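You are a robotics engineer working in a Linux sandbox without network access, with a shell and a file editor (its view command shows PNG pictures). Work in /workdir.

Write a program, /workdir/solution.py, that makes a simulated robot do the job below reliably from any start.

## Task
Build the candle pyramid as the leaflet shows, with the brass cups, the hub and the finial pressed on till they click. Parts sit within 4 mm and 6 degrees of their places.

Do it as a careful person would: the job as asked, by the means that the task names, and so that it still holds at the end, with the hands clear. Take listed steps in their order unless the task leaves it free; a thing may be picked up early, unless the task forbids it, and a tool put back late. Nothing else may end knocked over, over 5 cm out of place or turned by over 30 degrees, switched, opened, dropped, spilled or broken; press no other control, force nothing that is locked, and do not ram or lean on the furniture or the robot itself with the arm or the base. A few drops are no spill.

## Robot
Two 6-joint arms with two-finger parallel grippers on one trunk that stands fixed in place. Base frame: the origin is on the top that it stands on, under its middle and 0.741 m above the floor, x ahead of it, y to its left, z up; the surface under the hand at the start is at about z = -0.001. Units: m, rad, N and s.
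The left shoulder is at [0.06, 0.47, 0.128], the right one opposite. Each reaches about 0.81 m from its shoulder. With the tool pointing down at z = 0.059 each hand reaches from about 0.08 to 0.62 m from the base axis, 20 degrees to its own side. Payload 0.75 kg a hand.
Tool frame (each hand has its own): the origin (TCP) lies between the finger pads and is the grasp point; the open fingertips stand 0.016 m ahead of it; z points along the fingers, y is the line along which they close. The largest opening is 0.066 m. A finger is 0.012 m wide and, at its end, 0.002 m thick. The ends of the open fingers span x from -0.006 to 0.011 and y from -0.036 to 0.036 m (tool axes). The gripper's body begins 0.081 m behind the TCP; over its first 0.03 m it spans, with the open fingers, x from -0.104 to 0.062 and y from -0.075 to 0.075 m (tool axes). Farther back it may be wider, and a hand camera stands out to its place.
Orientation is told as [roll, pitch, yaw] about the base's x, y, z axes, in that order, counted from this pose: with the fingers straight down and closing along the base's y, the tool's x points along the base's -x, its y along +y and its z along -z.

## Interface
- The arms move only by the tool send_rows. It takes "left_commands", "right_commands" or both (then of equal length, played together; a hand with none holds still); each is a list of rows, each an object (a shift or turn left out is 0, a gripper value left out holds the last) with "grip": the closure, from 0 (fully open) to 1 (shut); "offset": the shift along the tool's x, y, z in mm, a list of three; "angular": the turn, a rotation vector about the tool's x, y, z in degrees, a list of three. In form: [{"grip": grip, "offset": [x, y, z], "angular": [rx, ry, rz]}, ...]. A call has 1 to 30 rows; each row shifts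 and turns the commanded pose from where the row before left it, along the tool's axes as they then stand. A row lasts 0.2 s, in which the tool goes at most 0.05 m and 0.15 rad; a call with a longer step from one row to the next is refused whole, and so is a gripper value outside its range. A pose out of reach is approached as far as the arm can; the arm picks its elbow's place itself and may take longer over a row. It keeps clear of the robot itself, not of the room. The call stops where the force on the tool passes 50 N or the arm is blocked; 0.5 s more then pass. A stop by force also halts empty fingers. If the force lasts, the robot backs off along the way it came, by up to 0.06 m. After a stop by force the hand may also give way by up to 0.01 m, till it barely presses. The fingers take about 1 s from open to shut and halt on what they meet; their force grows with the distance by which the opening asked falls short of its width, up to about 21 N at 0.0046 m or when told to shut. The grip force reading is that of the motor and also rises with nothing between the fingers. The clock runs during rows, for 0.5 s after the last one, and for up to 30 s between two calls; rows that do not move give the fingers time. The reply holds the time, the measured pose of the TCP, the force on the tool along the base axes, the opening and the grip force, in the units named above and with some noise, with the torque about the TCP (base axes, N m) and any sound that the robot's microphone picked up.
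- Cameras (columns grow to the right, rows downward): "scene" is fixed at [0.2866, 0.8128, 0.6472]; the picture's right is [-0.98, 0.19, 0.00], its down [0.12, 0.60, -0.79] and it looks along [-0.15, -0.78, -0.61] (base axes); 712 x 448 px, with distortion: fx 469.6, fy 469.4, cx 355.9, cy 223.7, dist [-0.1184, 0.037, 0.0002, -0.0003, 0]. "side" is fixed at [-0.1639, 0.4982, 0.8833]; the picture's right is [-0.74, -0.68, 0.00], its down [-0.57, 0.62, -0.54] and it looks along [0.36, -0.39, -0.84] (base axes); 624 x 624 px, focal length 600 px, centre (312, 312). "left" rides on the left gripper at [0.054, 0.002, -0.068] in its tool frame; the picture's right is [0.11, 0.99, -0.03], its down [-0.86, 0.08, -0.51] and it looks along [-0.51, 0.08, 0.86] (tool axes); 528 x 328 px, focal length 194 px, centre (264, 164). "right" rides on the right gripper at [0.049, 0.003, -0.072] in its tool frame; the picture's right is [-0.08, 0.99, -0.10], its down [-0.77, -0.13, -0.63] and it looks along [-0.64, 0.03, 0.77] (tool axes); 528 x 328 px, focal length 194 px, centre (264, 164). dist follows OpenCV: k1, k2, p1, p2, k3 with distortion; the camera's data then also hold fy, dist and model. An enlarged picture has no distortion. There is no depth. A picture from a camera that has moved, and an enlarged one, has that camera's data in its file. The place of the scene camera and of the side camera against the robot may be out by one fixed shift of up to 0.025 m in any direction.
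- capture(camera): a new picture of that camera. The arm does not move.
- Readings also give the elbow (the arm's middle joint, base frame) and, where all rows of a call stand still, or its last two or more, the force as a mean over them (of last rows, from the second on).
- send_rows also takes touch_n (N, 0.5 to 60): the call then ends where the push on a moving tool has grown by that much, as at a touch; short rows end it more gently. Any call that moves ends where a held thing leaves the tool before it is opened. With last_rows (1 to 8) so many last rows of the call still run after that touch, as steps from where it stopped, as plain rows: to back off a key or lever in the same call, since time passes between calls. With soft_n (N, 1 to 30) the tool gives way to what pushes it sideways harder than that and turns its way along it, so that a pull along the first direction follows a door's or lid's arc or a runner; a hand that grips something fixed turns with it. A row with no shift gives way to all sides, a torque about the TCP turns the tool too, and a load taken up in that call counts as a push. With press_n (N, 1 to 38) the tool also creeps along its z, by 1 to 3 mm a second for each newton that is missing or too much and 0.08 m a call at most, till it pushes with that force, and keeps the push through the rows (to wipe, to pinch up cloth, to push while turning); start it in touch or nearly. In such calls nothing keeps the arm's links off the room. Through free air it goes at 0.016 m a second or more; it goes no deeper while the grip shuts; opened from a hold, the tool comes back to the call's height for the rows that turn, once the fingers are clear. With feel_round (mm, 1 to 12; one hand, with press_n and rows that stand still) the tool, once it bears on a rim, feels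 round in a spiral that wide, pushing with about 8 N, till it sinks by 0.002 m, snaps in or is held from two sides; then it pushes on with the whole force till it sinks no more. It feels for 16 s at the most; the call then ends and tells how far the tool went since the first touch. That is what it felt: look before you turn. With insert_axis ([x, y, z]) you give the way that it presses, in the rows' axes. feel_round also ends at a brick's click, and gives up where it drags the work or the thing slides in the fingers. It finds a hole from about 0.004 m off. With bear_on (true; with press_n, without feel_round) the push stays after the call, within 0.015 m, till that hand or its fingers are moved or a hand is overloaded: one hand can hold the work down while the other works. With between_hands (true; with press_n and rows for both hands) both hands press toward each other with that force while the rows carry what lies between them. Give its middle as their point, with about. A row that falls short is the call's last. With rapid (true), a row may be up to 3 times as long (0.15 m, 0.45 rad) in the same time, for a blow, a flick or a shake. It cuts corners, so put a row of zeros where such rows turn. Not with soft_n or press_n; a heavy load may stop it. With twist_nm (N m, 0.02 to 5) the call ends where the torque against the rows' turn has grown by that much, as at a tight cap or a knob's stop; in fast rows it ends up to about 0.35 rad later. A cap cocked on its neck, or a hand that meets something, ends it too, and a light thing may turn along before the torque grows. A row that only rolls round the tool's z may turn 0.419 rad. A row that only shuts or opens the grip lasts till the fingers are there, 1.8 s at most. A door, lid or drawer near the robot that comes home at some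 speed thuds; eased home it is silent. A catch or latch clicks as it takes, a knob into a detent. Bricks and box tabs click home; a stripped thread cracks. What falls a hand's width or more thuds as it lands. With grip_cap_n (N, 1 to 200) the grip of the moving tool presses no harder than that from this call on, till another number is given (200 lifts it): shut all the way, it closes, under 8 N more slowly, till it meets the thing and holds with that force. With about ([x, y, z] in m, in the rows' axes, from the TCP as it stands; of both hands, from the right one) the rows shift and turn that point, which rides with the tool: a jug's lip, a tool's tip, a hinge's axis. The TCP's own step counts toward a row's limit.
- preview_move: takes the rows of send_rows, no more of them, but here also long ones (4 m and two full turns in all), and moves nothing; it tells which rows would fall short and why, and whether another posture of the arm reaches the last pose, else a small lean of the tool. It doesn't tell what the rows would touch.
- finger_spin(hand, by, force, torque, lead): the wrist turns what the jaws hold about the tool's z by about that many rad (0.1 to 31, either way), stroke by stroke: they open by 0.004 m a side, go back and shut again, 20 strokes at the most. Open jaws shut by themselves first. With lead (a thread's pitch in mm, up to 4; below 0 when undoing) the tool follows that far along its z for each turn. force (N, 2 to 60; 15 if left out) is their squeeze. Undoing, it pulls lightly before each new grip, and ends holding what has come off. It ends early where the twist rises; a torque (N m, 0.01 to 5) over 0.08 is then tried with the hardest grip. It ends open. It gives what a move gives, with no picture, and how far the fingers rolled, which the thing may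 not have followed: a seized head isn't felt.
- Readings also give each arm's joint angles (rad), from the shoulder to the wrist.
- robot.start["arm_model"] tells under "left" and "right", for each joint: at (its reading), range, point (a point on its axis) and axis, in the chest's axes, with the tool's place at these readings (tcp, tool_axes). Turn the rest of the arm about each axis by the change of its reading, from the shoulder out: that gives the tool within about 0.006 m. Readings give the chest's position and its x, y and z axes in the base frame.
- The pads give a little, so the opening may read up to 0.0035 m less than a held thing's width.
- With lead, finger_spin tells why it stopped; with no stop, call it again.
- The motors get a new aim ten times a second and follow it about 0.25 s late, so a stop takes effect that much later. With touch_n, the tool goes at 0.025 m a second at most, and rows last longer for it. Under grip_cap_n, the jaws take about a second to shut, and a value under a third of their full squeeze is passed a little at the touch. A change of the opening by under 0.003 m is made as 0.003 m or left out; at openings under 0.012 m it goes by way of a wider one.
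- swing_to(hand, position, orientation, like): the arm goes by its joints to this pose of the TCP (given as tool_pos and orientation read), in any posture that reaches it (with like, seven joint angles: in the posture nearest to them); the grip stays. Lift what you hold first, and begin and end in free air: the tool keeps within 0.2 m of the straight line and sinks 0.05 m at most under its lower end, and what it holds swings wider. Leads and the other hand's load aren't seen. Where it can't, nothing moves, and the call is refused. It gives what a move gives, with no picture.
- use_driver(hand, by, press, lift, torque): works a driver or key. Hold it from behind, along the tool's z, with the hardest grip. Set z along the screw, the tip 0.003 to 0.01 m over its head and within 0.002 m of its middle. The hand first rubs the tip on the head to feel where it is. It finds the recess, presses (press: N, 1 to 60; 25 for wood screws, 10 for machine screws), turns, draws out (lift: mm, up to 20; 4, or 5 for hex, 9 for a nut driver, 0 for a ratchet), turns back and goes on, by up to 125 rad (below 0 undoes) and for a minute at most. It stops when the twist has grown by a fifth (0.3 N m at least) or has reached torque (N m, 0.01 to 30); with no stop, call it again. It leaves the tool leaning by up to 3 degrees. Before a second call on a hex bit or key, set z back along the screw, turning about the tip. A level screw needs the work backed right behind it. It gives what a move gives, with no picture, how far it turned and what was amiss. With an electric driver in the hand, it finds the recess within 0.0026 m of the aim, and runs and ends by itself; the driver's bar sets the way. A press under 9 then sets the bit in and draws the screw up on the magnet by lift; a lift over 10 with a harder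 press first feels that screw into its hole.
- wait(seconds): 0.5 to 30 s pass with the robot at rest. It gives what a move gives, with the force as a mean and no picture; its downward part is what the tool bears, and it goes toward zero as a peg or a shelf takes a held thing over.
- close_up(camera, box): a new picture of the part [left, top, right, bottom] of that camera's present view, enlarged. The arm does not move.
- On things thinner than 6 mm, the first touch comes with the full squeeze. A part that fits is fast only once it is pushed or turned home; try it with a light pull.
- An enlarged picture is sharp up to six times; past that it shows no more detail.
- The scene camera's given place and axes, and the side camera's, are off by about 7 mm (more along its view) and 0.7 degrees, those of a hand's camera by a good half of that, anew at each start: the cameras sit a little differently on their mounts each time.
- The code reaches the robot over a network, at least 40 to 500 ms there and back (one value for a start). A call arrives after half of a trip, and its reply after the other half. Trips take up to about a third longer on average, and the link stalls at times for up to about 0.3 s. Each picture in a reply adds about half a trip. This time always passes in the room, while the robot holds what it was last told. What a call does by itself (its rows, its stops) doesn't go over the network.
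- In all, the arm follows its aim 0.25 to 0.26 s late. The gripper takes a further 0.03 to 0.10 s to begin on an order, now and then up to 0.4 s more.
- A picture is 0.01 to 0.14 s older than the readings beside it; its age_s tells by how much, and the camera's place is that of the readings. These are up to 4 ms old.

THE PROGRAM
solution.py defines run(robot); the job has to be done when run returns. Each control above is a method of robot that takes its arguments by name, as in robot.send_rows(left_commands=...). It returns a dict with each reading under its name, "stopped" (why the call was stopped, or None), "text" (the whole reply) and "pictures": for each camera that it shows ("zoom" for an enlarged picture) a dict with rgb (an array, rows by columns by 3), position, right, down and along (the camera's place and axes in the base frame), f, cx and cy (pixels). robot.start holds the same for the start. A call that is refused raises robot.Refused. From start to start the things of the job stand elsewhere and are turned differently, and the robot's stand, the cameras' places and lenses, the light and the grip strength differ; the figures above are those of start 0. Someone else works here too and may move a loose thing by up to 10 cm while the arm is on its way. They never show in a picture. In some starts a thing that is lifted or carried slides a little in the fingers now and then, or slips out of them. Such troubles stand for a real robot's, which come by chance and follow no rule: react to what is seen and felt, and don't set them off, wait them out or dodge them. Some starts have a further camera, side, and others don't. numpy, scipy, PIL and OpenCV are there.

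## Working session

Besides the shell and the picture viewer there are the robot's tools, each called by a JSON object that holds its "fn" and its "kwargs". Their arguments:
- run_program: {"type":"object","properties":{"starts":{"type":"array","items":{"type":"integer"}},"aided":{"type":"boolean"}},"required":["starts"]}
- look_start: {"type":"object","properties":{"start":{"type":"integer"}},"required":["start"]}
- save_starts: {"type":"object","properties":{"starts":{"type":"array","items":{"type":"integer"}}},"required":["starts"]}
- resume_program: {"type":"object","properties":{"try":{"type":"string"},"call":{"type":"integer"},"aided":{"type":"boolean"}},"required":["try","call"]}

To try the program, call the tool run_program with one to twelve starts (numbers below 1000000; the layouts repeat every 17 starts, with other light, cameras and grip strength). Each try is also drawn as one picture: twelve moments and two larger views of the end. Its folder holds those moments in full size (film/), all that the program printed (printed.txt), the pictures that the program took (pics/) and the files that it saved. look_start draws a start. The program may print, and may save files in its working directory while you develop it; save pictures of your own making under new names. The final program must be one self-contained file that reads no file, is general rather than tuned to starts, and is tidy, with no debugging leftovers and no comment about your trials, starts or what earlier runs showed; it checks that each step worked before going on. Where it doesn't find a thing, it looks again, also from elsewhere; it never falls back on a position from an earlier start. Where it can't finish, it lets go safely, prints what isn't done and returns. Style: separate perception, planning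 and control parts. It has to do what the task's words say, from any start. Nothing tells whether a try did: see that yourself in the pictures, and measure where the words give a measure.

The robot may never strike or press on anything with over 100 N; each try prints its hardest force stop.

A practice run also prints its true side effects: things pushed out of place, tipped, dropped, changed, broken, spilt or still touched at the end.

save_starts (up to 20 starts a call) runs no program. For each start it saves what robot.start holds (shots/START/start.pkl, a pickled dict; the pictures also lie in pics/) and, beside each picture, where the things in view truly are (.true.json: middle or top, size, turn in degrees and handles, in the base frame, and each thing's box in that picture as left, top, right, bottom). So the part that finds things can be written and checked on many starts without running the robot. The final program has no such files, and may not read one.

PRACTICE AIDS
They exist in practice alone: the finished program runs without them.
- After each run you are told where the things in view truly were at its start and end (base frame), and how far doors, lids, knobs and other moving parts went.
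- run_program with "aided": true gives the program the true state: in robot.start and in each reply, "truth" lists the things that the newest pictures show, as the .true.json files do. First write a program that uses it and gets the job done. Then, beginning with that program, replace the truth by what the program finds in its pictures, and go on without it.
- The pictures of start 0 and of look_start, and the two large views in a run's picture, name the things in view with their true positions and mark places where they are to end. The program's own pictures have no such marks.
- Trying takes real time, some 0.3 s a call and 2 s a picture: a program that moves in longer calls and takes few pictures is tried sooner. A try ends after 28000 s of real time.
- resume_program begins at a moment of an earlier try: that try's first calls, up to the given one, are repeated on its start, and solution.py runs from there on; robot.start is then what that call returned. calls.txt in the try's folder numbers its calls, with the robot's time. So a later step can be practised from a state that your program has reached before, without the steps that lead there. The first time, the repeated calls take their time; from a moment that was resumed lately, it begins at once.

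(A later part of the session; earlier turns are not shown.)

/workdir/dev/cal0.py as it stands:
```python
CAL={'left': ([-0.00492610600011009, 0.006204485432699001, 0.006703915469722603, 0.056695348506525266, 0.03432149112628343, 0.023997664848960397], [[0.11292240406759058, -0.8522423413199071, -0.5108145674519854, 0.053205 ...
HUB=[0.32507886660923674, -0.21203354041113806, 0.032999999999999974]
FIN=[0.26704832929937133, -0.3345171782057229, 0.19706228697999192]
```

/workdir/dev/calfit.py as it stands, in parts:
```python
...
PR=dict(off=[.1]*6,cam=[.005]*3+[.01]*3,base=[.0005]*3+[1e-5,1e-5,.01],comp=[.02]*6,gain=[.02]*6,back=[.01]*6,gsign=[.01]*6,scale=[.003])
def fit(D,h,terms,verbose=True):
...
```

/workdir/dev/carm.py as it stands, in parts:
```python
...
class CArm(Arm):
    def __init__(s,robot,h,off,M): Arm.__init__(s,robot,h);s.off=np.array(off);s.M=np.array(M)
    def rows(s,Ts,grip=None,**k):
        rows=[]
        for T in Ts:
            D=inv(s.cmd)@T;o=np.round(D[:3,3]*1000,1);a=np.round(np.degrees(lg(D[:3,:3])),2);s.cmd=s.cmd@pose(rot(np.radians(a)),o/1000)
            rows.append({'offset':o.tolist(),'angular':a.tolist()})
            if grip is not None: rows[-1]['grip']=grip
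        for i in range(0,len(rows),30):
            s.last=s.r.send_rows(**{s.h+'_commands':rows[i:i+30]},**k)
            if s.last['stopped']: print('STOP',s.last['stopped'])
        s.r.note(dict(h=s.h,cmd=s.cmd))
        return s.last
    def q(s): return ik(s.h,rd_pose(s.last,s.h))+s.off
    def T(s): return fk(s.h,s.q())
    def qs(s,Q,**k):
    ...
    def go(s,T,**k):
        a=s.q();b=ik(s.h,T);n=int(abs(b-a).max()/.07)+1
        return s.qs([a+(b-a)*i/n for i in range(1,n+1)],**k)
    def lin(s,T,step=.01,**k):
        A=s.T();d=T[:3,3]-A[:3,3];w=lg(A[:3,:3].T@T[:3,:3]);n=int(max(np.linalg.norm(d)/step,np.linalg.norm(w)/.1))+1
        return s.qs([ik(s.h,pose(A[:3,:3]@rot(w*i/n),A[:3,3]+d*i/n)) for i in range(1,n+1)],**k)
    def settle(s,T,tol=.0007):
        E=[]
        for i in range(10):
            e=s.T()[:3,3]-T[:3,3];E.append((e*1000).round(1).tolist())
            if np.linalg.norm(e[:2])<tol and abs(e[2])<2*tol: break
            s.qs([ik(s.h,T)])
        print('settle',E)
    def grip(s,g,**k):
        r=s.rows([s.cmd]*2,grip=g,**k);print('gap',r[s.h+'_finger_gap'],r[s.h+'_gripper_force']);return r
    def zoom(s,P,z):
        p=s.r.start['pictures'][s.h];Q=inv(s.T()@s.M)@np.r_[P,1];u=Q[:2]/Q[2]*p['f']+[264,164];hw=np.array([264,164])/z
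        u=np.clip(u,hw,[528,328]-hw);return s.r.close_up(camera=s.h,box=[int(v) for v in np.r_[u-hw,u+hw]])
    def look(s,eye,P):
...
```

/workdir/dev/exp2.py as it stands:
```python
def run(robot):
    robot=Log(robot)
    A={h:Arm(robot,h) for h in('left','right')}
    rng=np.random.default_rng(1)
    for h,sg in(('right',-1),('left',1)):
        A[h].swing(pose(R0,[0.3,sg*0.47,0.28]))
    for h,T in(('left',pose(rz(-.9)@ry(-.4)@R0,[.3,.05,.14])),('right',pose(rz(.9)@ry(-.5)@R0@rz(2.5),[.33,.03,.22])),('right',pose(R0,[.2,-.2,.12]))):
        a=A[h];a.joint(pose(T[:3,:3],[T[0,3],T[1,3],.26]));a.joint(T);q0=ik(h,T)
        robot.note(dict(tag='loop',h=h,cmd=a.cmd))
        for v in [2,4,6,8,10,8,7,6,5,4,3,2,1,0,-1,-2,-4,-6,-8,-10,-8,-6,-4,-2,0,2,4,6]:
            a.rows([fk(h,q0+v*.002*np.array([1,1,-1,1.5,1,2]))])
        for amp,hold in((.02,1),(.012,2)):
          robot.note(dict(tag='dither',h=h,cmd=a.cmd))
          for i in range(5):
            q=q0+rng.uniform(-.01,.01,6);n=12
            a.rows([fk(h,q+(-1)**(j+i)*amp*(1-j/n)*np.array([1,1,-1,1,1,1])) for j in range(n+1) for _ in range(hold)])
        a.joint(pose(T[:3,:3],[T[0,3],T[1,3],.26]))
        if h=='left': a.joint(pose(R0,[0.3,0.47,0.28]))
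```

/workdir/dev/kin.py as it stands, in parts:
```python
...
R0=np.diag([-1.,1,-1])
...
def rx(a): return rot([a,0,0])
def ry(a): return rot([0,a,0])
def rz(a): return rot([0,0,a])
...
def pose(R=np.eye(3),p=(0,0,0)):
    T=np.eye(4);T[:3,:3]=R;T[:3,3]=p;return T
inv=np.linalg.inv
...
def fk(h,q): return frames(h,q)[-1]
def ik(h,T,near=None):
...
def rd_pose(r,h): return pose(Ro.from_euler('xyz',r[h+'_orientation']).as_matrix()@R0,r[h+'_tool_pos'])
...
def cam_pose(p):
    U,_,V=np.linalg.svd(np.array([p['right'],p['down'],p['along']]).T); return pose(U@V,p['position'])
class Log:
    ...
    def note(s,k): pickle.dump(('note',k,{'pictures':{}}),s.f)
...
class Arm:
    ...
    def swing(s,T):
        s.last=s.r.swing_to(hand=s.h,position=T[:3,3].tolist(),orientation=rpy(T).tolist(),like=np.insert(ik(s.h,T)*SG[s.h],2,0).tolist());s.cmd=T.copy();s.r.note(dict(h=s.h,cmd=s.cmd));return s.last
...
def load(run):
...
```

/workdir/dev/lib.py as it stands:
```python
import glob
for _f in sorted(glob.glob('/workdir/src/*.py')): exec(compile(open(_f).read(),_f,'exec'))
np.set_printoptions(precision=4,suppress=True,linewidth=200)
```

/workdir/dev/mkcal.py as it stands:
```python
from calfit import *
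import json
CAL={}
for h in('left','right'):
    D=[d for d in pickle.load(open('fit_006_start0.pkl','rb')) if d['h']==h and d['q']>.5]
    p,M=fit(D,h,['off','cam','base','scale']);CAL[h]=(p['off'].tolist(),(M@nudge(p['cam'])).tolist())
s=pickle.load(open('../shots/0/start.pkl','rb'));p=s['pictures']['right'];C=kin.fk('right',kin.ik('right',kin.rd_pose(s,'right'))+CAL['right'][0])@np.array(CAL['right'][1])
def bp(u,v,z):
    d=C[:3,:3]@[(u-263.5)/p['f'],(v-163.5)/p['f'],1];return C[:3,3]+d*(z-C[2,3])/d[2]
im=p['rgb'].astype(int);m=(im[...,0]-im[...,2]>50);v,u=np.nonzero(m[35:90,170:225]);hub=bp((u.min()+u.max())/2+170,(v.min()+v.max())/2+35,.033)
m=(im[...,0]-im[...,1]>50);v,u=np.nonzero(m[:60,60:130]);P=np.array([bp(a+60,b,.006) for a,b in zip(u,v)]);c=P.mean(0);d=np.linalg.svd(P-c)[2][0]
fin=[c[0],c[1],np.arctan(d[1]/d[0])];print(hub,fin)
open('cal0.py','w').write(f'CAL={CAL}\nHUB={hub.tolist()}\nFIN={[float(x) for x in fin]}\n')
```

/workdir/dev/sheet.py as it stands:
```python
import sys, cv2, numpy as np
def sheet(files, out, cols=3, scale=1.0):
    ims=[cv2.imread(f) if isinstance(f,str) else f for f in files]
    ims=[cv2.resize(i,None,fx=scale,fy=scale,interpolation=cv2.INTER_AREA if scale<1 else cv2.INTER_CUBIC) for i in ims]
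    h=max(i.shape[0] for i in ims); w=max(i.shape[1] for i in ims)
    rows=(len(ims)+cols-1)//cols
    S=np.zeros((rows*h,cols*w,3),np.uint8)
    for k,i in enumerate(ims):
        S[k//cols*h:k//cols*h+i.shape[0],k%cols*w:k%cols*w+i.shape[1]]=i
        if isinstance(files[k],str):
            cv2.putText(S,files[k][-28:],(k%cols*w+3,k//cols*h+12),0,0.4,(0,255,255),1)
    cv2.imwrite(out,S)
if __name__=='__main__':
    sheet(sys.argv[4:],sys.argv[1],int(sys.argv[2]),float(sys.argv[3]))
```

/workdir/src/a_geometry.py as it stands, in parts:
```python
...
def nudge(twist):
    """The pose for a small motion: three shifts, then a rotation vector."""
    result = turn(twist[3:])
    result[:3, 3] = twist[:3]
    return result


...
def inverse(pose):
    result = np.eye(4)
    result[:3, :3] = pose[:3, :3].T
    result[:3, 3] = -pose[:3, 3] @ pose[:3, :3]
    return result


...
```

```bash
cd /workdir/dev; cat > t.py <<'E'
from calfit import *
PR['base']=[.03]*3+[.02,.02,.003]
for run,h in(('005_start2','left'),('006_start0','left'),('006_start0','right'),('006_start3','left'),('006_start3','right')):
    D=[d for d in pickle.load(open(f'fit_{run}.pkl','rb')) if d['h']==h and d['q']>.5]
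    p,M=fit(D,h,['off','cam','base','scale']);print('   world shift',-D[0]['W'][:3,:3]@p['base'][:3])
    s=kin.load('../runs/'+run)[0][2];q=kin.ik(h,kin.rd_pose(s,h));print('   start err',(kin.fk(h,q+p['off'])-kin.fk(h,q))[:3,3])
    p,M=fit(D,h,['off','cam','base','scale','comp','gain','back','gsign'],0);print(p['comp'],p['gain'],p['back'],p['gsign'],sep='\n')
E
python3 t.py
```

```text
left ['off', 'cam', 'base', 'scale'] cost 11 base pos err mm [0.2453 0.3569 0.7264] deg [0.1908 0.1492 0.0946]
     off [ 0.0036  0.0027 -0.0057 -0.0297  0.0129  0.007 ]
     cam [ 0.0041 -0.0016  0.0014 -0.0039 -0.0031 -0.0032]
     base [ 0.0026 -0.003   0.0001  0.0012  0.0042  0.    ]
     scale [-0.0003]
   world shift [ 0.0034  0.002  -0.0001]
   start err [-0.0042 -0.0014  0.0006]
left ['off', 'cam', 'base', 'scale', 'comp', 'gain', 'back', 'gsign'] cost 10 base pos err mm [0.2146 0.3313 0.6746] deg [0.1611 0.1615 0.0891]
[-0.      0.0009 -0.0018 -0.0016 -0.0006  0.0008]
[ 0.0025 -0.0029 -0.0004 -0.002  -0.0022  0.0001]
[ 0.0001 -0.0001 -0.      0.0001 -0.      0.0002]
[-0.     -0.0001  0.      0.0003  0.      0.001 ]
left ['off', 'cam', 'base', 'scale'] cost 19 base pos err mm [0.2446 0.2498 0.4763] deg [0.1306 0.1418 0.0753]
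     off [-0.0185  0.0062  0.007   0.056   0.035   0.0234]
     cam [-0.0008 -0.0011  0.0048 -0.0059 -0.0001  0.0001]
     base [0.0064 0.0074 0.0002 0.0114 0.0003 0.0001]
     scale [-0.0006]
   world shift [ 0.0097 -0.0015 -0.0002]
   start err [-0.0024  0.007  -0.0042]
left ['off', 'cam', 'base', 'scale', 'comp', 'gain', 'back', 'gsign'] cost 14 base pos err mm [0.1873 0.2218 0.2938] deg [0.1174 0.1298 0.0856]
[ 0.     -0.0021  0.0007 -0.0053 -0.0016  0.0005]
[-0.0003  0.009  -0.      0.0004  0.0021  0.0005]
[-0.0001 -0.0001  0.0001 -0.0002 -0.     -0.0003]
[ 0.      0.0002  0.     -0.0002 -0.0002 -0.0002]
right ['off', 'cam', 'base', 'scale'] cost 9 base pos err mm [0.2357 0.233  0.4737] deg [0.1943 0.1643 0.1361]
     off [ 0.0001  0.0007  0.0022 -0.0039 -0.0057  0.0383]
     cam [-0.0011  0.0031 -0.0023  0.0054 -0.0018  0.0001]
     base [-0.0009 -0.0004  0.0014 -0.0017 -0.0041  0.    ]
     scale [-0.0009]
   world shift [-0.0008  0.0006 -0.0014]
   start err [ 0.0012  0.0003 -0.001 ]
right ['off', 'cam', 'base', 'scale', 'comp', 'gain', 'back', 'gsign'] cost 8 base pos err mm [0.2497 0.2268 0.5415] deg [0.1685 0.1411 0.1423]
[ 0.      0.0001 -0.0018  0.002   0.0023  0.    ]
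[ 0.0001 -0.0016 -0.0016  0.0008 -0.0007 -0.    ]
[-0.0001  0.0001 -0.     -0.0001 -0.      0.0002]
[-0.     -0.      0.0001 -0.0002 -0.0001 -0.0008]
left ['off', 'cam', 'base', 'scale'] cost 31 base pos err mm [0.557  0.5697 0.7366] deg [0.1556 0.2237 0.196 ]
     off [-0.0298  0.0073 -0.0034  0.1036 -0.0676  0.0198]
     cam [ 0.0008 -0.0013  0.0021  0.0005 -0.0005 -0.0003]
     base [-0.0056  0.0133  0.0004 -0.0055 -0.0045 -0.    ]
     scale [-0.001]
   world shift [-0.0136 -0.0049 -0.0004]
   start err [ 0.0115 -0.0098 -0.0018]
left ['off', 'cam', 'base', 'scale', 'comp', 'gain', 'back', 'gsign'] cost 21 base pos err mm [0.3903 0.3983 0.6601] deg [0.1518 0.2034 0.1306]
[-0.      0.0005  0.002   0.0051 -0.0076 -0.0006]
[-0.009  -0.0068 -0.0015  0.0039 -0.0002 -0.    ]
[ 0.0005 -0.0003  0.      0.     -0.0004  0.0003]
[ 0.      0.     -0.0002 -0.0003  0.0003 -0.0007]
right ['off', 'cam', 'base', 'scale'] cost 15 base pos err mm [0.1413 0.2347 0.3182] deg [0.2651 0.1768 0.1272]
     off [ 0.0086 -0.0089 -0.0012 -0.0174  0.0046 -0.0162]
     cam [ 0.0012  0.0002  0.0015 -0.0032 -0.001  -0.0012]
     base [-0.0007 -0.0004  0.0062  0.009   0.0109 -0.    ]
     scale [0.0002]
   world shift [ 0.0003 -0.0007 -0.0062]
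   start err [-0.0013 -0.0018  0.0033]
right ['off', 'cam', 'base', 'scale', 'comp', 'gain', 'back', 'gsign'] cost 12 base pos err mm [0.1579 0.3053 0.3376] deg [0.2703 0.1928 0.1246]
[ 0.      0.0008 -0.0002 -0.0009  0.0012  0.0016]
[ 0.0009 -0.0052 -0.0009 -0.0027 -0.0019 -0.0006]
[ 0.0001  0.0005  0.0003  0.     -0.      0.0001]
[ 0.     -0.0001 -0.     -0.0001  0.      0.0023]
```

```bash
cd /workdir/dev
python3 - <<'E'
s=open('mkcal.py').read()
s=s.replace("CAL={}\n","CAL={}\nPR['base']=[.03]*3+[.02,.02,.003]\n",1).replace("(M@nudge(p['cam'])).tolist())","(M@nudge(p['cam'])).tolist(),(D[0]['W']@inverse(nudge(p['base']))@inverse(D[0]['W'])).tolist())").replace("C=kin.fk","C=np.array(CAL['right'][2])@kin.fk")
open('mkcal.py','w').write(s)
s=open('carm.py').read()
s=s.replace("off,M): Arm.__init__(s,robot,h);","off,M,W): Arm.__init__(s,robot,h);s.W=np.array(W);")
s=s.replace("def T(s): return fk(s.h,s.q())","def T(s): return s.W@fk(s.h,s.q())\n    def ik(s,T): return ik(s.h,inv(s.W)@T)").replace("ik(s.h,T)","s.ik(T)").replace("ik(s.h,pose(","s.ik(pose(")
open('carm.py','w').write(s)
E
python3 mkcal.py | tail -1; cat kin.py carm.py cal0.py exp4.py > ../solution.py
```

```text
[ 0.3247 -0.2119  0.033 ] [np.float64(0.26645727319718804), np.float64(-0.33461199098655875), np.float64(0.19427375049981857)]
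```

{"fn": "run_program", "kwargs": {"starts": [0]}}

```text
start 0: the program ran to its end; ended at 781 s after 427 calls; force stops 2, the hardest at 68 N; side effects: none; picture: runs/009_start0/film.png
truly, at the start (base frame, m): pyramid base middle [0.394, 0.059, 0.03], turned 122.0 degrees; turntable middle [0.38, 0.367, 0.087], turned 88.0 degrees; turned pillar middle [0.408, 0.422, 0.072], turned -36.0 degrees; turned pillar middle [0.417, 0.254, 0.072], turned 3.0 degrees; cross beam middle [0.207, -0.161, 0.005], turned 85.0 degrees; slim red candle middle [0.297, 0.416, 0.04], turned 99.0 degrees; slim red candle middle [0.3, 0.36, 0.04], turned 123.0 degrees; slim red candle middle [0.303, 0.304, 0.04], turned -135.0 degrees; slim red candle middle [0.306, 0.248, 0.04], turned -129.0 degrees; wooden vane middle [0.394, -0.13, 0.035], turned 91.0 degrees; wooden vane middle [0.397, -0.25, 0.035], turned -89.0 degrees; wooden vane middle [0.445, -0.129, 0.035], turned 91.0 degrees; wooden vane middle [0.448, -0.248, 0.035], turned -89.0 degrees; wooden vane middle [0.497, -0.128, 0.035], turned 91.0 degrees; wooden vane middle [0.499, -0.247, 0.035], turned -89.0 degrees; brass candle cup middle [0.237, 0.413, 0.021], turned -44.0 degrees
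truly, at the end (base frame, m): pyramid base middle [0.394, 0.059, 0.03], turned 122.0 degrees; turntable middle [0.38, 0.368, 0.087], turned 88.0 degrees; turned pillar middle [0.408, 0.422, 0.072], turned -36.0 degrees; turned pillar middle [0.358, 0.295, 0.025], turned 58.0 degrees; cross beam middle [0.206, -0.161, 0.005], turned 85.0 degrees; slim red candle middle [0.298, 0.416, 0.04], turned 99.0 degrees; slim red candle middle [0.3, 0.36, 0.04], turned 122.0 degrees; slim red candle middle [0.303, 0.304, 0.04], turned -135.0 degrees; slim red candle middle [0.307, 0.248, 0.04], turned -128.0 degrees; wooden vane middle [0.395, -0.129, 0.035], turned 91.0 degrees; wooden vane middle [0.397, -0.249, 0.035], turned -89.0 degrees; wooden vane middle [0.446, -0.128, 0.035], turned 91.0 degrees; wooden vane middle [0.449, -0.248, 0.035], turned -89.0 degrees; wooden vane middle [0.497, -0.127, 0.035], turned 91.0 degrees; wooden vane middle [0.5, -0.247, 0.035], turned -89.0 degrees; brass candle cup middle [0.238, 0.413, 0.021], turned -42.0 degrees
7 21.0
settle [[-0.8, -0.3, -2.7], [-1.5, -0.7, -4.0], [-1.5, -0.5, -3.9], [-1.0, 0.5, -3.5], [-1.1, 0.2, -3.4], [-0.8, 0.4, -2.2], [-0.8, 0.4, -2.2], [-0.8, 0.4, -2.2], [-0.8, 0.4, -2.2], [-0.8, 0.4, -2.2]]
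beam back [-1.7352 -0.998  -1.4857] [-2.1, -1.8, 11.7]
gap 0.0466 0.0
gap 0.0656 0.0
settle [[-0.9, 0.7, 4.4], [-0.3, 0.7, -0.1], [-0.3, 0.7, -0.2], [-0.3, 0.7, -0.2], [-0.3, 0.7, -0.2], [-0.3, 0.7, -0.2], [-0.3, 0.6, -0.2]]
settle [[-1.2, 0.5, -4.7], [-1.4, -0.6, -4.6], [-1.0, -0.5, -4.3], [-1.2, -0.7, -4.3], [-0.6, 0.8, -4.0], [-0.7, 0.1, -3.4], [-1.8, -0.0, -3.5], [-1.1, 0.8, -3.2], [-0.6, 0.3, -3.2], [-1.6, -1.0, -3.3]]
gap 0.0507 21.2
STOP stopped in row 8 (right hand): the held thing left the tool; the commanded pose is now the measured one
settle [[0.3, -0.0, -5.8], [1.5, 1.5, -5.5], [1.6, 1.6, -5.5], [1.6, 1.7, -5.5], [1.7, 1.8, -5.5], [1.8, 1.8, -5.5], [1.8, 1.9, -5.5], [1.9, 2.0, -5.5], [2.0, 2.0, -5.5], [2.0, 2.0, -5.4]]
STOP stopped in row 3 (right hand): the force on the tool passed its limit at 68 N (the readings are from after the stop); the commanded pose is now the measured one
hub back [ 2.6346  2.7716 12.6529] [1.5, 0.0, 3.3]
gap 0.066 0.2
gap 0.033 0.1
settle [[2.9, 2.0, 29.2], [3.2, 3.7, 22.5], [3.2, 3.5, 21.0], [3.2, 3.5, 20.8], [3.2, 3.5, 20.8], [3.2, 3.5, 20.8], [3.2, 3.5, 20.8], [3.2, 3.5, 20.8], [3.2, 3.5, 20.8], [3.2, 3.4, 20.8]]
settle [[3.9, 4.7, 20.7], [3.7, 4.1, 19.7], [4.0, 4.0, 18.6], [4.0, 4.0, 18.6], [4.0, 4.0, 18.6], [4.0, 4.0, 18.6], [4.0, 4.0, 18.6], [4.0, 4.0, 18.6], [4.0, 4.0, 18.6], [4.0, 4.0, 18.6]]
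gap 0.0 16.3
settle [[4.0, 2.9, 21.6], [4.0, 3.0, 19.9], [4.1, 3.2, 19.8], [4.1, 3.2, 19.8], [4.1, 3.2, 19.8], [4.1, 3.2, 19.8], [4.1, 3.2, 19.8], [4.1, 3.2, 19.8], [4.1, 3.2, 19.8], [4.1, 3.2, 19.8]]
vane back [ 4.6927  2.5963 20.3629] [0.9, 0.5, 1.3]
gap 0.033 0.1
gap 0.0459 0.0
settle [[4.3, 1.5, 20.5], [4.4, 1.9, 11.9], [4.6, 1.9, 11.3], [4.6, 1.9, 11.3], [4.6, 1.9, 11.3], [4.6, 1.9, 11.3], [4.6, 1.9, 11.3], [4.6, 1.9, 11.3], [4.6, 1.9, 11.3], [4.6, 1.9, 11.3]]
settle [[4.9, 3.8, 13.1], [4.7, 3.7, 12.3], [4.7, 3.7, 12.3], [4.7, 3.7, 12.3], [4.7, 3.7, 12.3], [4.7, 3.7, 12.3], [4.7, 3.7, 12.3], [4.7, 3.7, 12.3], [4.7, 3.7, 12.3], [4.7, 3.7, 12.3]]
gap 0.0 16.9
settle [[5.1, 2.4, 14.5], [4.9, 3.4, 12.1], [5.0, 3.3, 12.0], [5.0, 3.3, 12.0], [5.0, 3.3, 12.0], [5.0, 3.3, 12.0], [5.0, 3.3, 12.0], [5.0, 3.3, 12.0], [5.0, 3.3, 12.0], [5.0, 3.3, 12.0]]
finial back [ 5.5422  4.9884 14.1025] [-0.6, 0.8, 7.3]
gap 0.0462 0.0
```

```bash
cd /workdir; head -44 runs/009_start0/printed.txt | cut -c1-170; cd dev; python3 - <<'E'
from kin import *
import sheet
L=load('../runs/009_start0');F={}
for n,kw,r in L:
    if n=='note' and 'tag' in kw: tag=kw['tag']
    if n=='close_up': F.setdefault(tag,[]).append(r['pictures']['zoom']['file'])
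    for k in r:
        if 'sound' in k: print(tag,k,r[k])
sheet.sheet(sum([F[k+' show'] for k in('cup','candle','pillar','turntable','beam')],[]),'../view/a.png',3)
sheet.sheet(sum([F[k+' pre']+F[k+' held'] for k in('cup','pillar','turntable','hub')],[])+F['hub show'],'../view/b.png',3)
E
```

```text
gap 0.0459 0.2
settle [[-0.2, 0.0, 8.2], [0.1, -0.1, -0.4]]
settle [[-1.0, 0.2, -0.5], [0.1, -0.1, 1.0]]
gap 0.0177 21.0
STOP stopped in row 10 (left hand): the held thing left the tool; the commanded pose is now the measured one
settle [[-4.2, 1.0, -1.6], [-0.9, 0.9, 0.2], [-2.7, 1.3, -3.4], [-1.8, 0.8, -1.2], [-2.3, 1.2, -3.6], [-1.3, 1.3, -2.0], [-1.0, 0.6, -0.9], [-2.0, 1.0, -3.4], [-1.2, 0.5,
STOP stopped in row 6 (left hand): the force on the tool passed its limit at 61 N (the readings are from after the stop); the commanded pose is now the measured one
cup back [-3.3456  1.8832  9.6495] [-1.3, -0.6, 6.2]
gap 0.0459 0.0
gap 0.0459 0.1
settle [[-1.8, 0.1, 21.0], [-0.3, 0.6, 13.2], [-0.3, 0.4, 12.5], [-0.3, 0.4, 12.5], [-0.3, 0.4, 12.5], [-0.3, 0.4, 12.5], [-0.3, 0.4, 12.5], [-0.3, 0.4, 12.5], [-0.3, 0.4
settle [[0.6, 0.4, 13.6], [0.6, 0.4, 13.5], [0.6, 0.4, 13.5], [0.6, 0.4, 13.5], [0.6, 0.4, 13.5], [0.6, 0.4, 13.5], [0.6, 0.4, 13.5], [0.6, 0.4, 13.5], [0.6, 0.4, 13.5], 
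gap 0.0119 20.9
settle [[-1.0, 0.4, 15.9], [-0.4, -0.0, 13.7], [-0.4, -0.0, 13.6], [-0.4, -0.0, 13.6], [-0.4, -0.0, 13.6], [-0.4, -0.0, 13.6], [-0.4, -0.0, 13.6], [-0.4, -0.0, 13.6], [-0
candle back [-0.1005  0.097  12.3847] [0.1, 0.7, 1.1]
gap 0.0462 0.2
gap 0.0459 0.0
settle [[-0.3, 1.3, 25.3], [-0.8, 1.5, 15.7], [-0.8, 1.4, 15.5], [-1.3, 1.8, 14.6], [-1.3, 1.8, 14.6], [-1.3, 1.8, 14.6], [-1.3, 1.8, 14.6], [-1.3, 1.8, 14.6], [-1.3, 1.8
settle [[-1.0, 0.5, 14.6], [-0.9, 0.4, 14.5], [-0.9, 0.4, 14.5], [-0.9, 0.4, 14.5], [-0.9, 0.4, 14.5], [-0.9, 0.4, 14.5], [-0.9, 0.4, 14.5], [-0.9, 0.4, 14.5], [-0.9, 0.4
gap 0.0143 21.0
settle [[-1.6, 0.7, 16.7], [-0.8, 0.3, 14.4], [-0.8, 0.3, 14.4], [-0.8, 0.3, 14.4], [-0.8, 0.3, 14.4], [-0.8, 0.3, 14.4], [-0.8, 0.3, 14.4], [-0.8, 0.3, 14.4], [-0.8, 0.3
pillar back [ 1.9344 -1.51   24.3012] [1.4, -1.9, 11.7]
gap 0.0462 0.1
gap 0.0258 0.1
settle [[-1.4, 0.4, 22.0], [-1.8, 0.5, 13.2], [-1.6, 0.5, 12.9], [-1.6, 0.5, 12.9], [-1.6, 0.5, 12.9], [-1.6, 0.5, 12.9], [-1.6, 0.5, 12.9], [-1.6, 0.5, 12.9], [-1.6, 0.5
settle [[-1.2, 0.6, 13.6], [-1.2, 0.6, 13.3], [-1.2, 0.6, 13.3], [-1.2, 0.6, 13.3], [-1.2, 0.6, 13.3], [-1.2, 0.6, 13.3], [-1.2, 0.6, 13.3], [-1.2, 0.6, 13.3], [-1.2, 0.6
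gap 0.0048 20.7
settle [[-1.2, 1.2, 15.4], [-0.6, 1.2, 13.2], [-0.9, 1.5, 12.7], [-0.9, 1.5, 12.6], [-0.9, 1.5, 12.6], [-0.9, 1.5, 12.6], [-0.9, 1.5, 12.6], [-0.9, 1.5, 12.6], [-0.9, 1.5
turntable back [-0.567   1.8302 15.4266] [1.0, 1.2, 9.8]
gap 0.0269 0.0
gap 0.0459 0.1
settle [[-1.2, -0.8, 4.9], [-1.0, -0.8, -3.5], [-0.1, 1.2, -2.1], [0.1, 1.2, -2.2], [-1.0, 0.1, -2.9], [-1.5, -0.8, -2.9], [-0.9, 0.4, -2.7], [-0.8, 0.4, -1.8], [-0.8, 0.
settle [[-2.3, -1.2, -3.0], [-2.1, -1.2, -3.0], [-1.5, 0.2, -2.2], [-1.2, 0.4, -2.1], [-1.5, -0.8, -2.2], [-1.3, -0.7, -2.3], [-1.5, -1.0, -2.3], [-1.5, 0.4, -2.8], [-1.5
gap 0.0207 21.0
settle [[-0.8, -0.3, -2.7], [-1.5, -0.7, -4.0], [-1.5, -0.5, -3.9], [-1.0, 0.5, -3.5], [-1.1, 0.2, -3.4], [-0.8, 0.4, -2.2], [-0.8, 0.4, -2.2], [-0.8, 0.4, -2.2], [-0.8, 
beam back [-1.7352 -0.998  -1.4857] [-2.1, -1.8, 11.7]
gap 0.0466 0.0
gap 0.0656 0.0
settle [[-0.9, 0.7, 4.4], [-0.3, 0.7, -0.1], [-0.3, 0.7, -0.2], [-0.3, 0.7, -0.2], [-0.3, 0.7, -0.2], [-0.3, 0.7, -0.2], [-0.3, 0.6, -0.2]]
settle [[-1.2, 0.5, -4.7], [-1.4, -0.6, -4.6], [-1.0, -0.5, -4.3], [-1.2, -0.7, -4.3], [-0.6, 0.8, -4.0], [-0.7, 0.1, -3.4], [-1.8, -0.0, -3.5], [-1.1, 0.8, -3.2], [-0.6,
gap 0.0507 21.2
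STOP stopped in row 8 (right hand): the held thing left the tool; the commanded pose is now the measured one
settle [[0.3, -0.0, -5.8], [1.5, 1.5, -5.5], [1.6, 1.6, -5.5], [1.6, 1.7, -5.5], [1.7, 1.8, -5.5], [1.8, 1.8, -5.5], [1.8, 1.9, -5.5], [1.9, 2.0, -5.5], [2.0, 2.0, -5.5],
STOP stopped in row 3 (right hand): the force on the tool passed its limit at 68 N (the readings are from after the stop); the commanded pose is now the measured one
```

View /workdir/view/a.png

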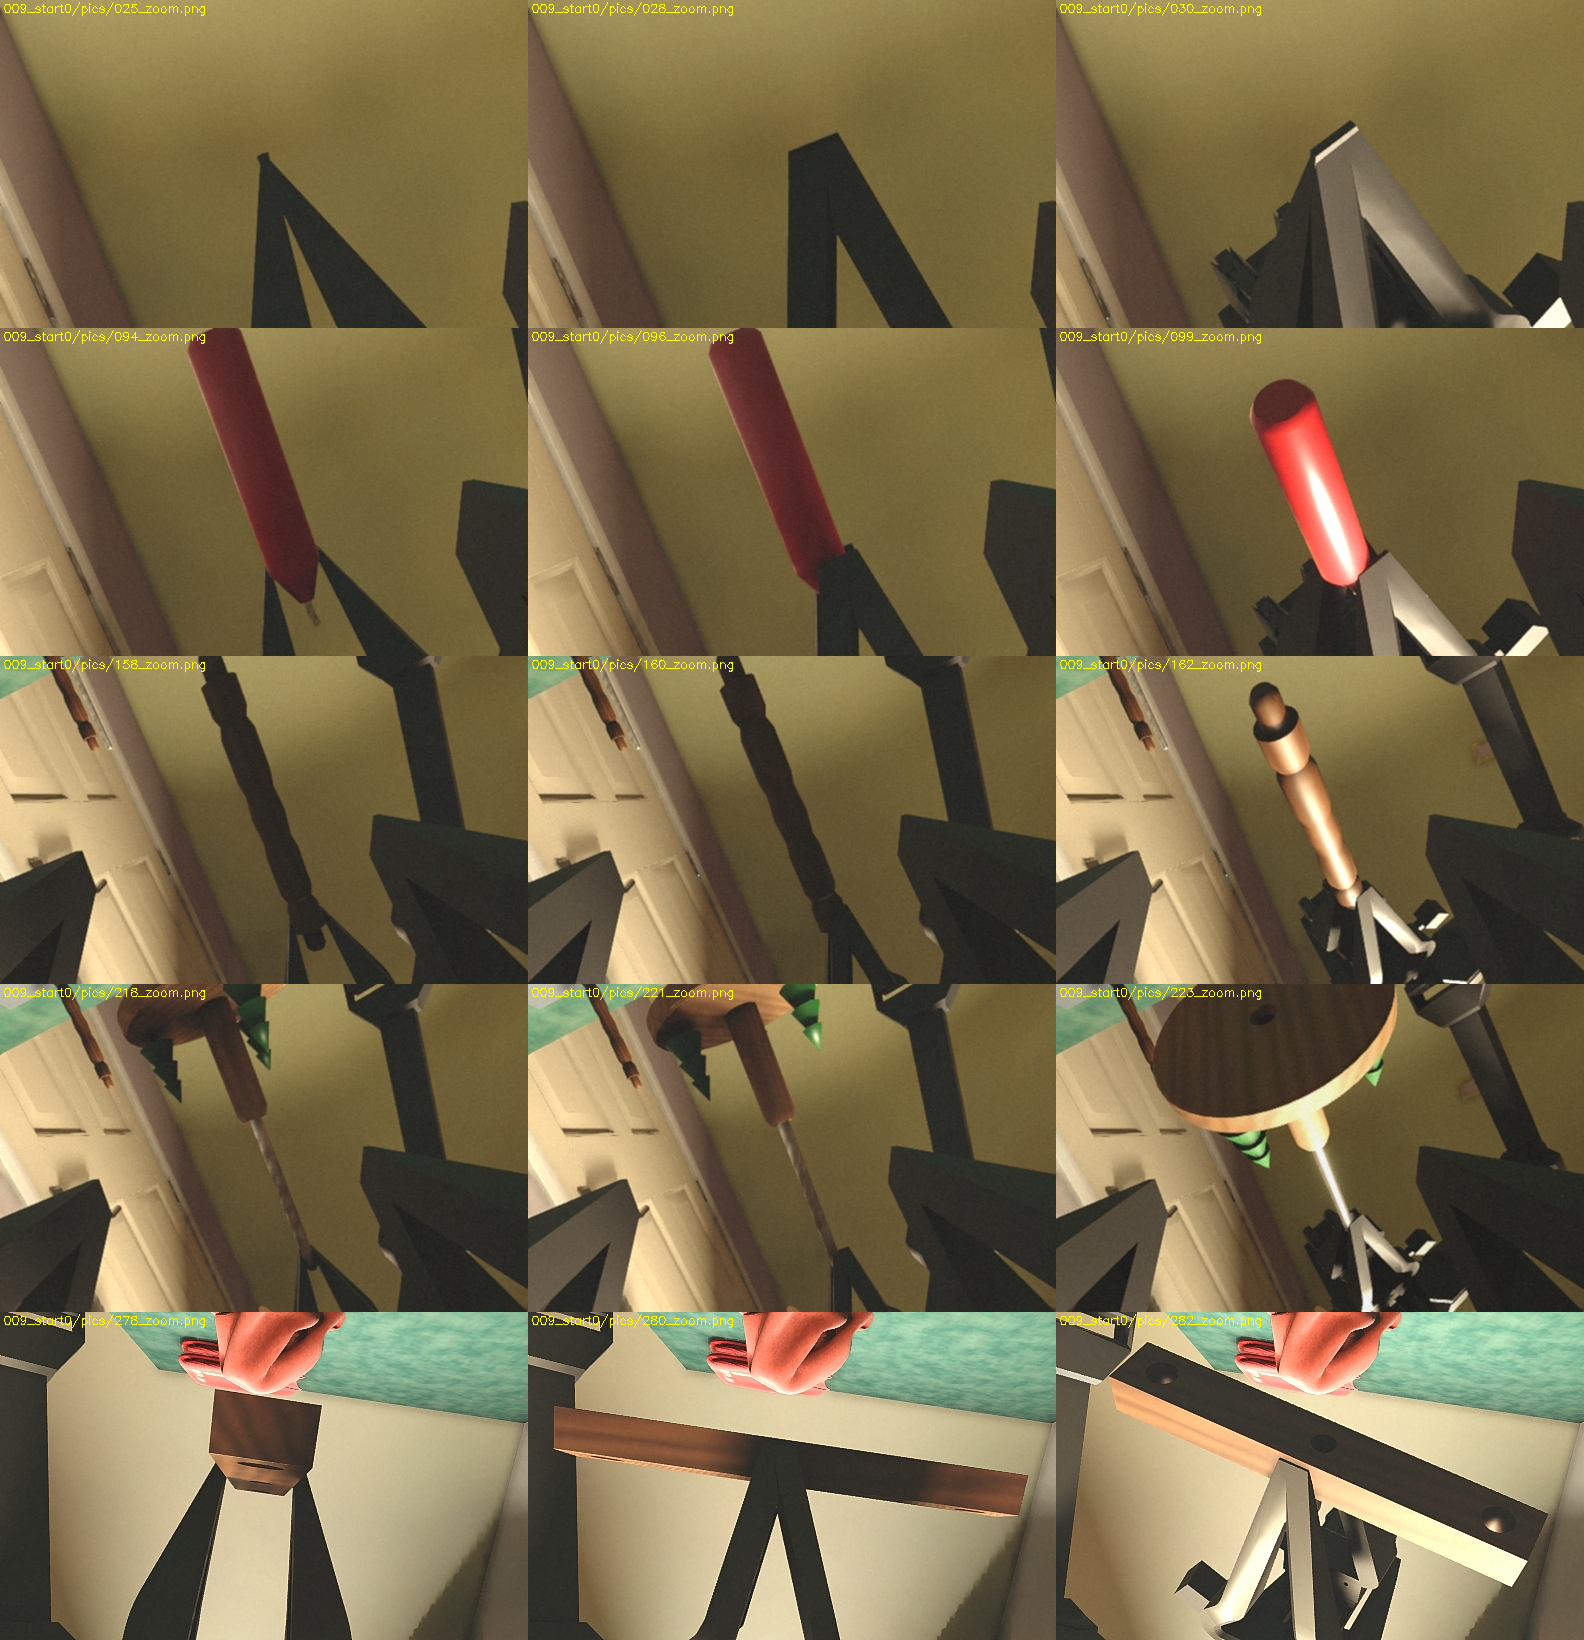

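View /workdir/view/b.png

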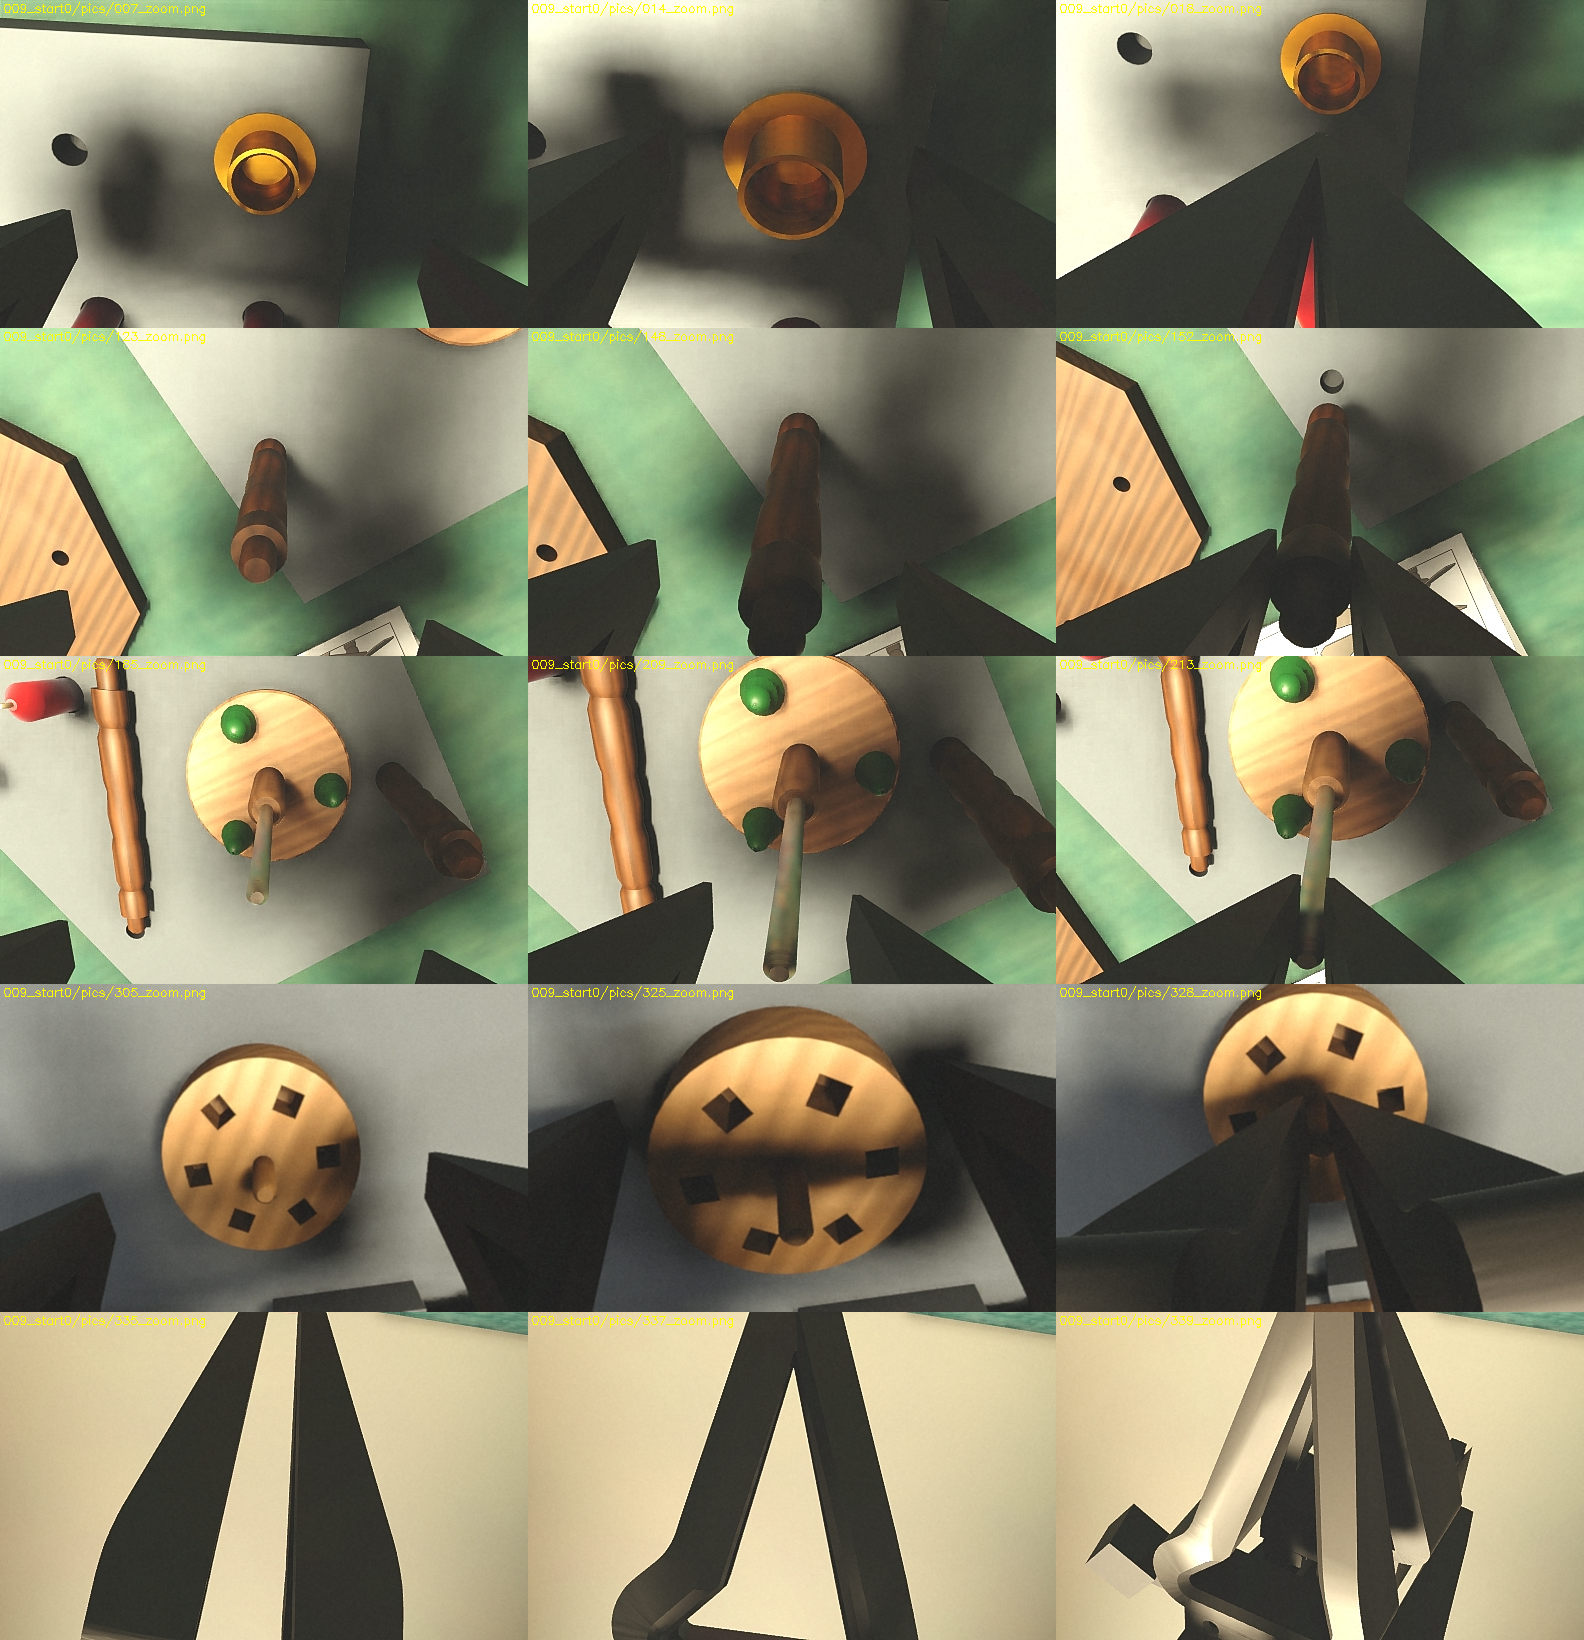

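```bash
cd /workdir/dev
python3 - <<'E'
s=open('carm.py').read()
s=s.replace("print('STOP',s.last['stopped'])","print('STOP',s.last['stopped']);s.cmd=rd_pose(s.last,s.h);break")
s=s.replace("print('settle',E)","print('settle',len(E),E[-1])").replace("range(10)","range(5)")
open('carm.py','w').write(s)
E
cat > exp5.py <<'E'
def run(robot):
    robot=Log(robot)
    A={h:CArm(robot,h,*CAL[h]) for h in('left','right')};L,Rr=A['left'],A['right']
    for h,sg in(('right',-1),('left',1)):
        A[h].swing(pose(R0,[0.3,sg*0.4,0.28]))
    sc=robot.start['pictures']['scene'];SC=cam_pose(sc)
    def szoom(P,z):
        Q=inv(SC)@np.r_[P,1];u=Q[:2]/Q[2]*sc['f']+[356,224];hw=np.array([356,224])/z;u=np.clip(u,hw,[712,448]-hw);robot.close_up(camera='scene',box=[int(v) for v in np.r_[u-hw,u+hw]])
    def show(a,b,name,G,below,z,g0=.3,lift=.3,dx=0):
        sg=1 if a.h=='left' else -1;print(name)
        robot.note(dict(tag=name+' pre',h=a.h))
        a.go(pose(G[:3,:3],[G[0,3],G[1,3],.26]),grip=0);a.swing(a.cmd);a.lin(pose(p=[0,0,.05])@G);a.zoom(G[:3,3]-[0,0,below],2.)
        a.grip(g0);a.settle(pose(p=[0,0,.04])@G);a.lin(G,.005);a.settle(G,.001)
        a.grip(1)
        for dz in(.003,.006,.01,.015,.02,.03,.04,.05):
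            r=a.qs([a.ik(pose(p=[0,0,dz])@G)]);print('   ',dz,((a.T()-G)[:3,3]*1000).round(1),r[a.h+'_finger_gap'],r[a.h+'_contact_force'],[l for l in r['text'].split('\n') if 'sound' in l or 'heard' in l])
            if r['stopped'] or r[a.h+'_finger_gap']<.002: a.zoom(G[:3,3],2);a.lin(pose(G[:3,:3],[G[0,3],G[1,3],.26]));return
        robot.note(dict(tag=name+' held',h=a.h));a.zoom(a.T()[:3,3]-[0,0,below],2.)
        a.lin(pose(G[:3,:3],[G[0,3],G[1,3],lift]),.03)
        robot.note(dict(tag=name+' show',h=a.h))
        if a is L:
            c=np.array([.33,.52,.37-below]);v=(c-SC[:3,3]);v/=np.linalg.norm(v);y=np.cross(v,[0,0,1]);y/=np.linalg.norm(y);S=pose(np.array([v,y,np.cross(v,y)]).T,c)
            for Rm in(np.eye(3),ry(-.8)):
                a.go(S@pose(Rm)@pose(p=[0,0,-below]));szoom((a.T()@[0,0,below,1])[:3],z)
        else:
            c=np.array([.27,sg*.13,.26]);S=pose(rz(-sg*np.pi/2)@R0,c)@pose(p=[-dx,0,-below]);a.go(S)
            b.go(b.look(c+[0,-sg*.2,0.0],c))
            for Rm in(np.eye(3),rz(sg*np.pi/2),rz(sg*3.0),rx(-sg*.8)@rz(sg*1.2)):
                a.go(pose(p=c)@pose(Rm)@pose(p=-c)@S);b.zoom((a.T()@[dx,0,below,1])[:3],z)
            b.go(pose(R0,[0.3,-sg*0.3,0.3]))
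        a.go(pose(G[:3,:3],[G[0,3],G[1,3],lift]))
        if a.last[a.h+'_finger_gap']<.002: return
        a.lin(pose(p=[0,0,.02])@G);a.settle(pose(p=[0,0,.018])@G);r=a.lin(G,.003,touch_n=8);print(name,'back',(a.T()-G)[:3,3]*1000,r[a.h+'_contact_force'])
        a.grip(g0);a.lin(pose(G[:3,:3],[G[0,3],G[1,3],.26]))
    show(L,Rr,'cup',pose(R0,[.2395,.413,.039]),.018,6)
    show(L,Rr,'candle',pose(R0,[.3085,.248,.068]),.028,3.2)
    show(L,Rr,'pillar',pose(rz(-.6)@R0,[.419,.2525,.136]),.064,2)
    show(L,Rr,'turntable',pose(rz(-.6)@R0,[.382,.3655,.16]),.075,1.9,.6,.33)
    show(Rr,L,'hub',pose(R0,[HUB[0]+.0025,HUB[1],.037]),.012,4,0)
    show(Rr,L,'vane',pose(rz(np.radians(91))@R0,[.3945,-.160,.052]),.017,3.3,.5,dx=-.03)
    show(Rr,L,'finial',pose(rz(FIN[2])@R0,[FIN[0]+.01,FIN[1]+.002,.0185]),.012,6,.3)
E
cat kin.py carm.py cal0.py exp5.py > ../solution.py
```

```text
(no output)
```

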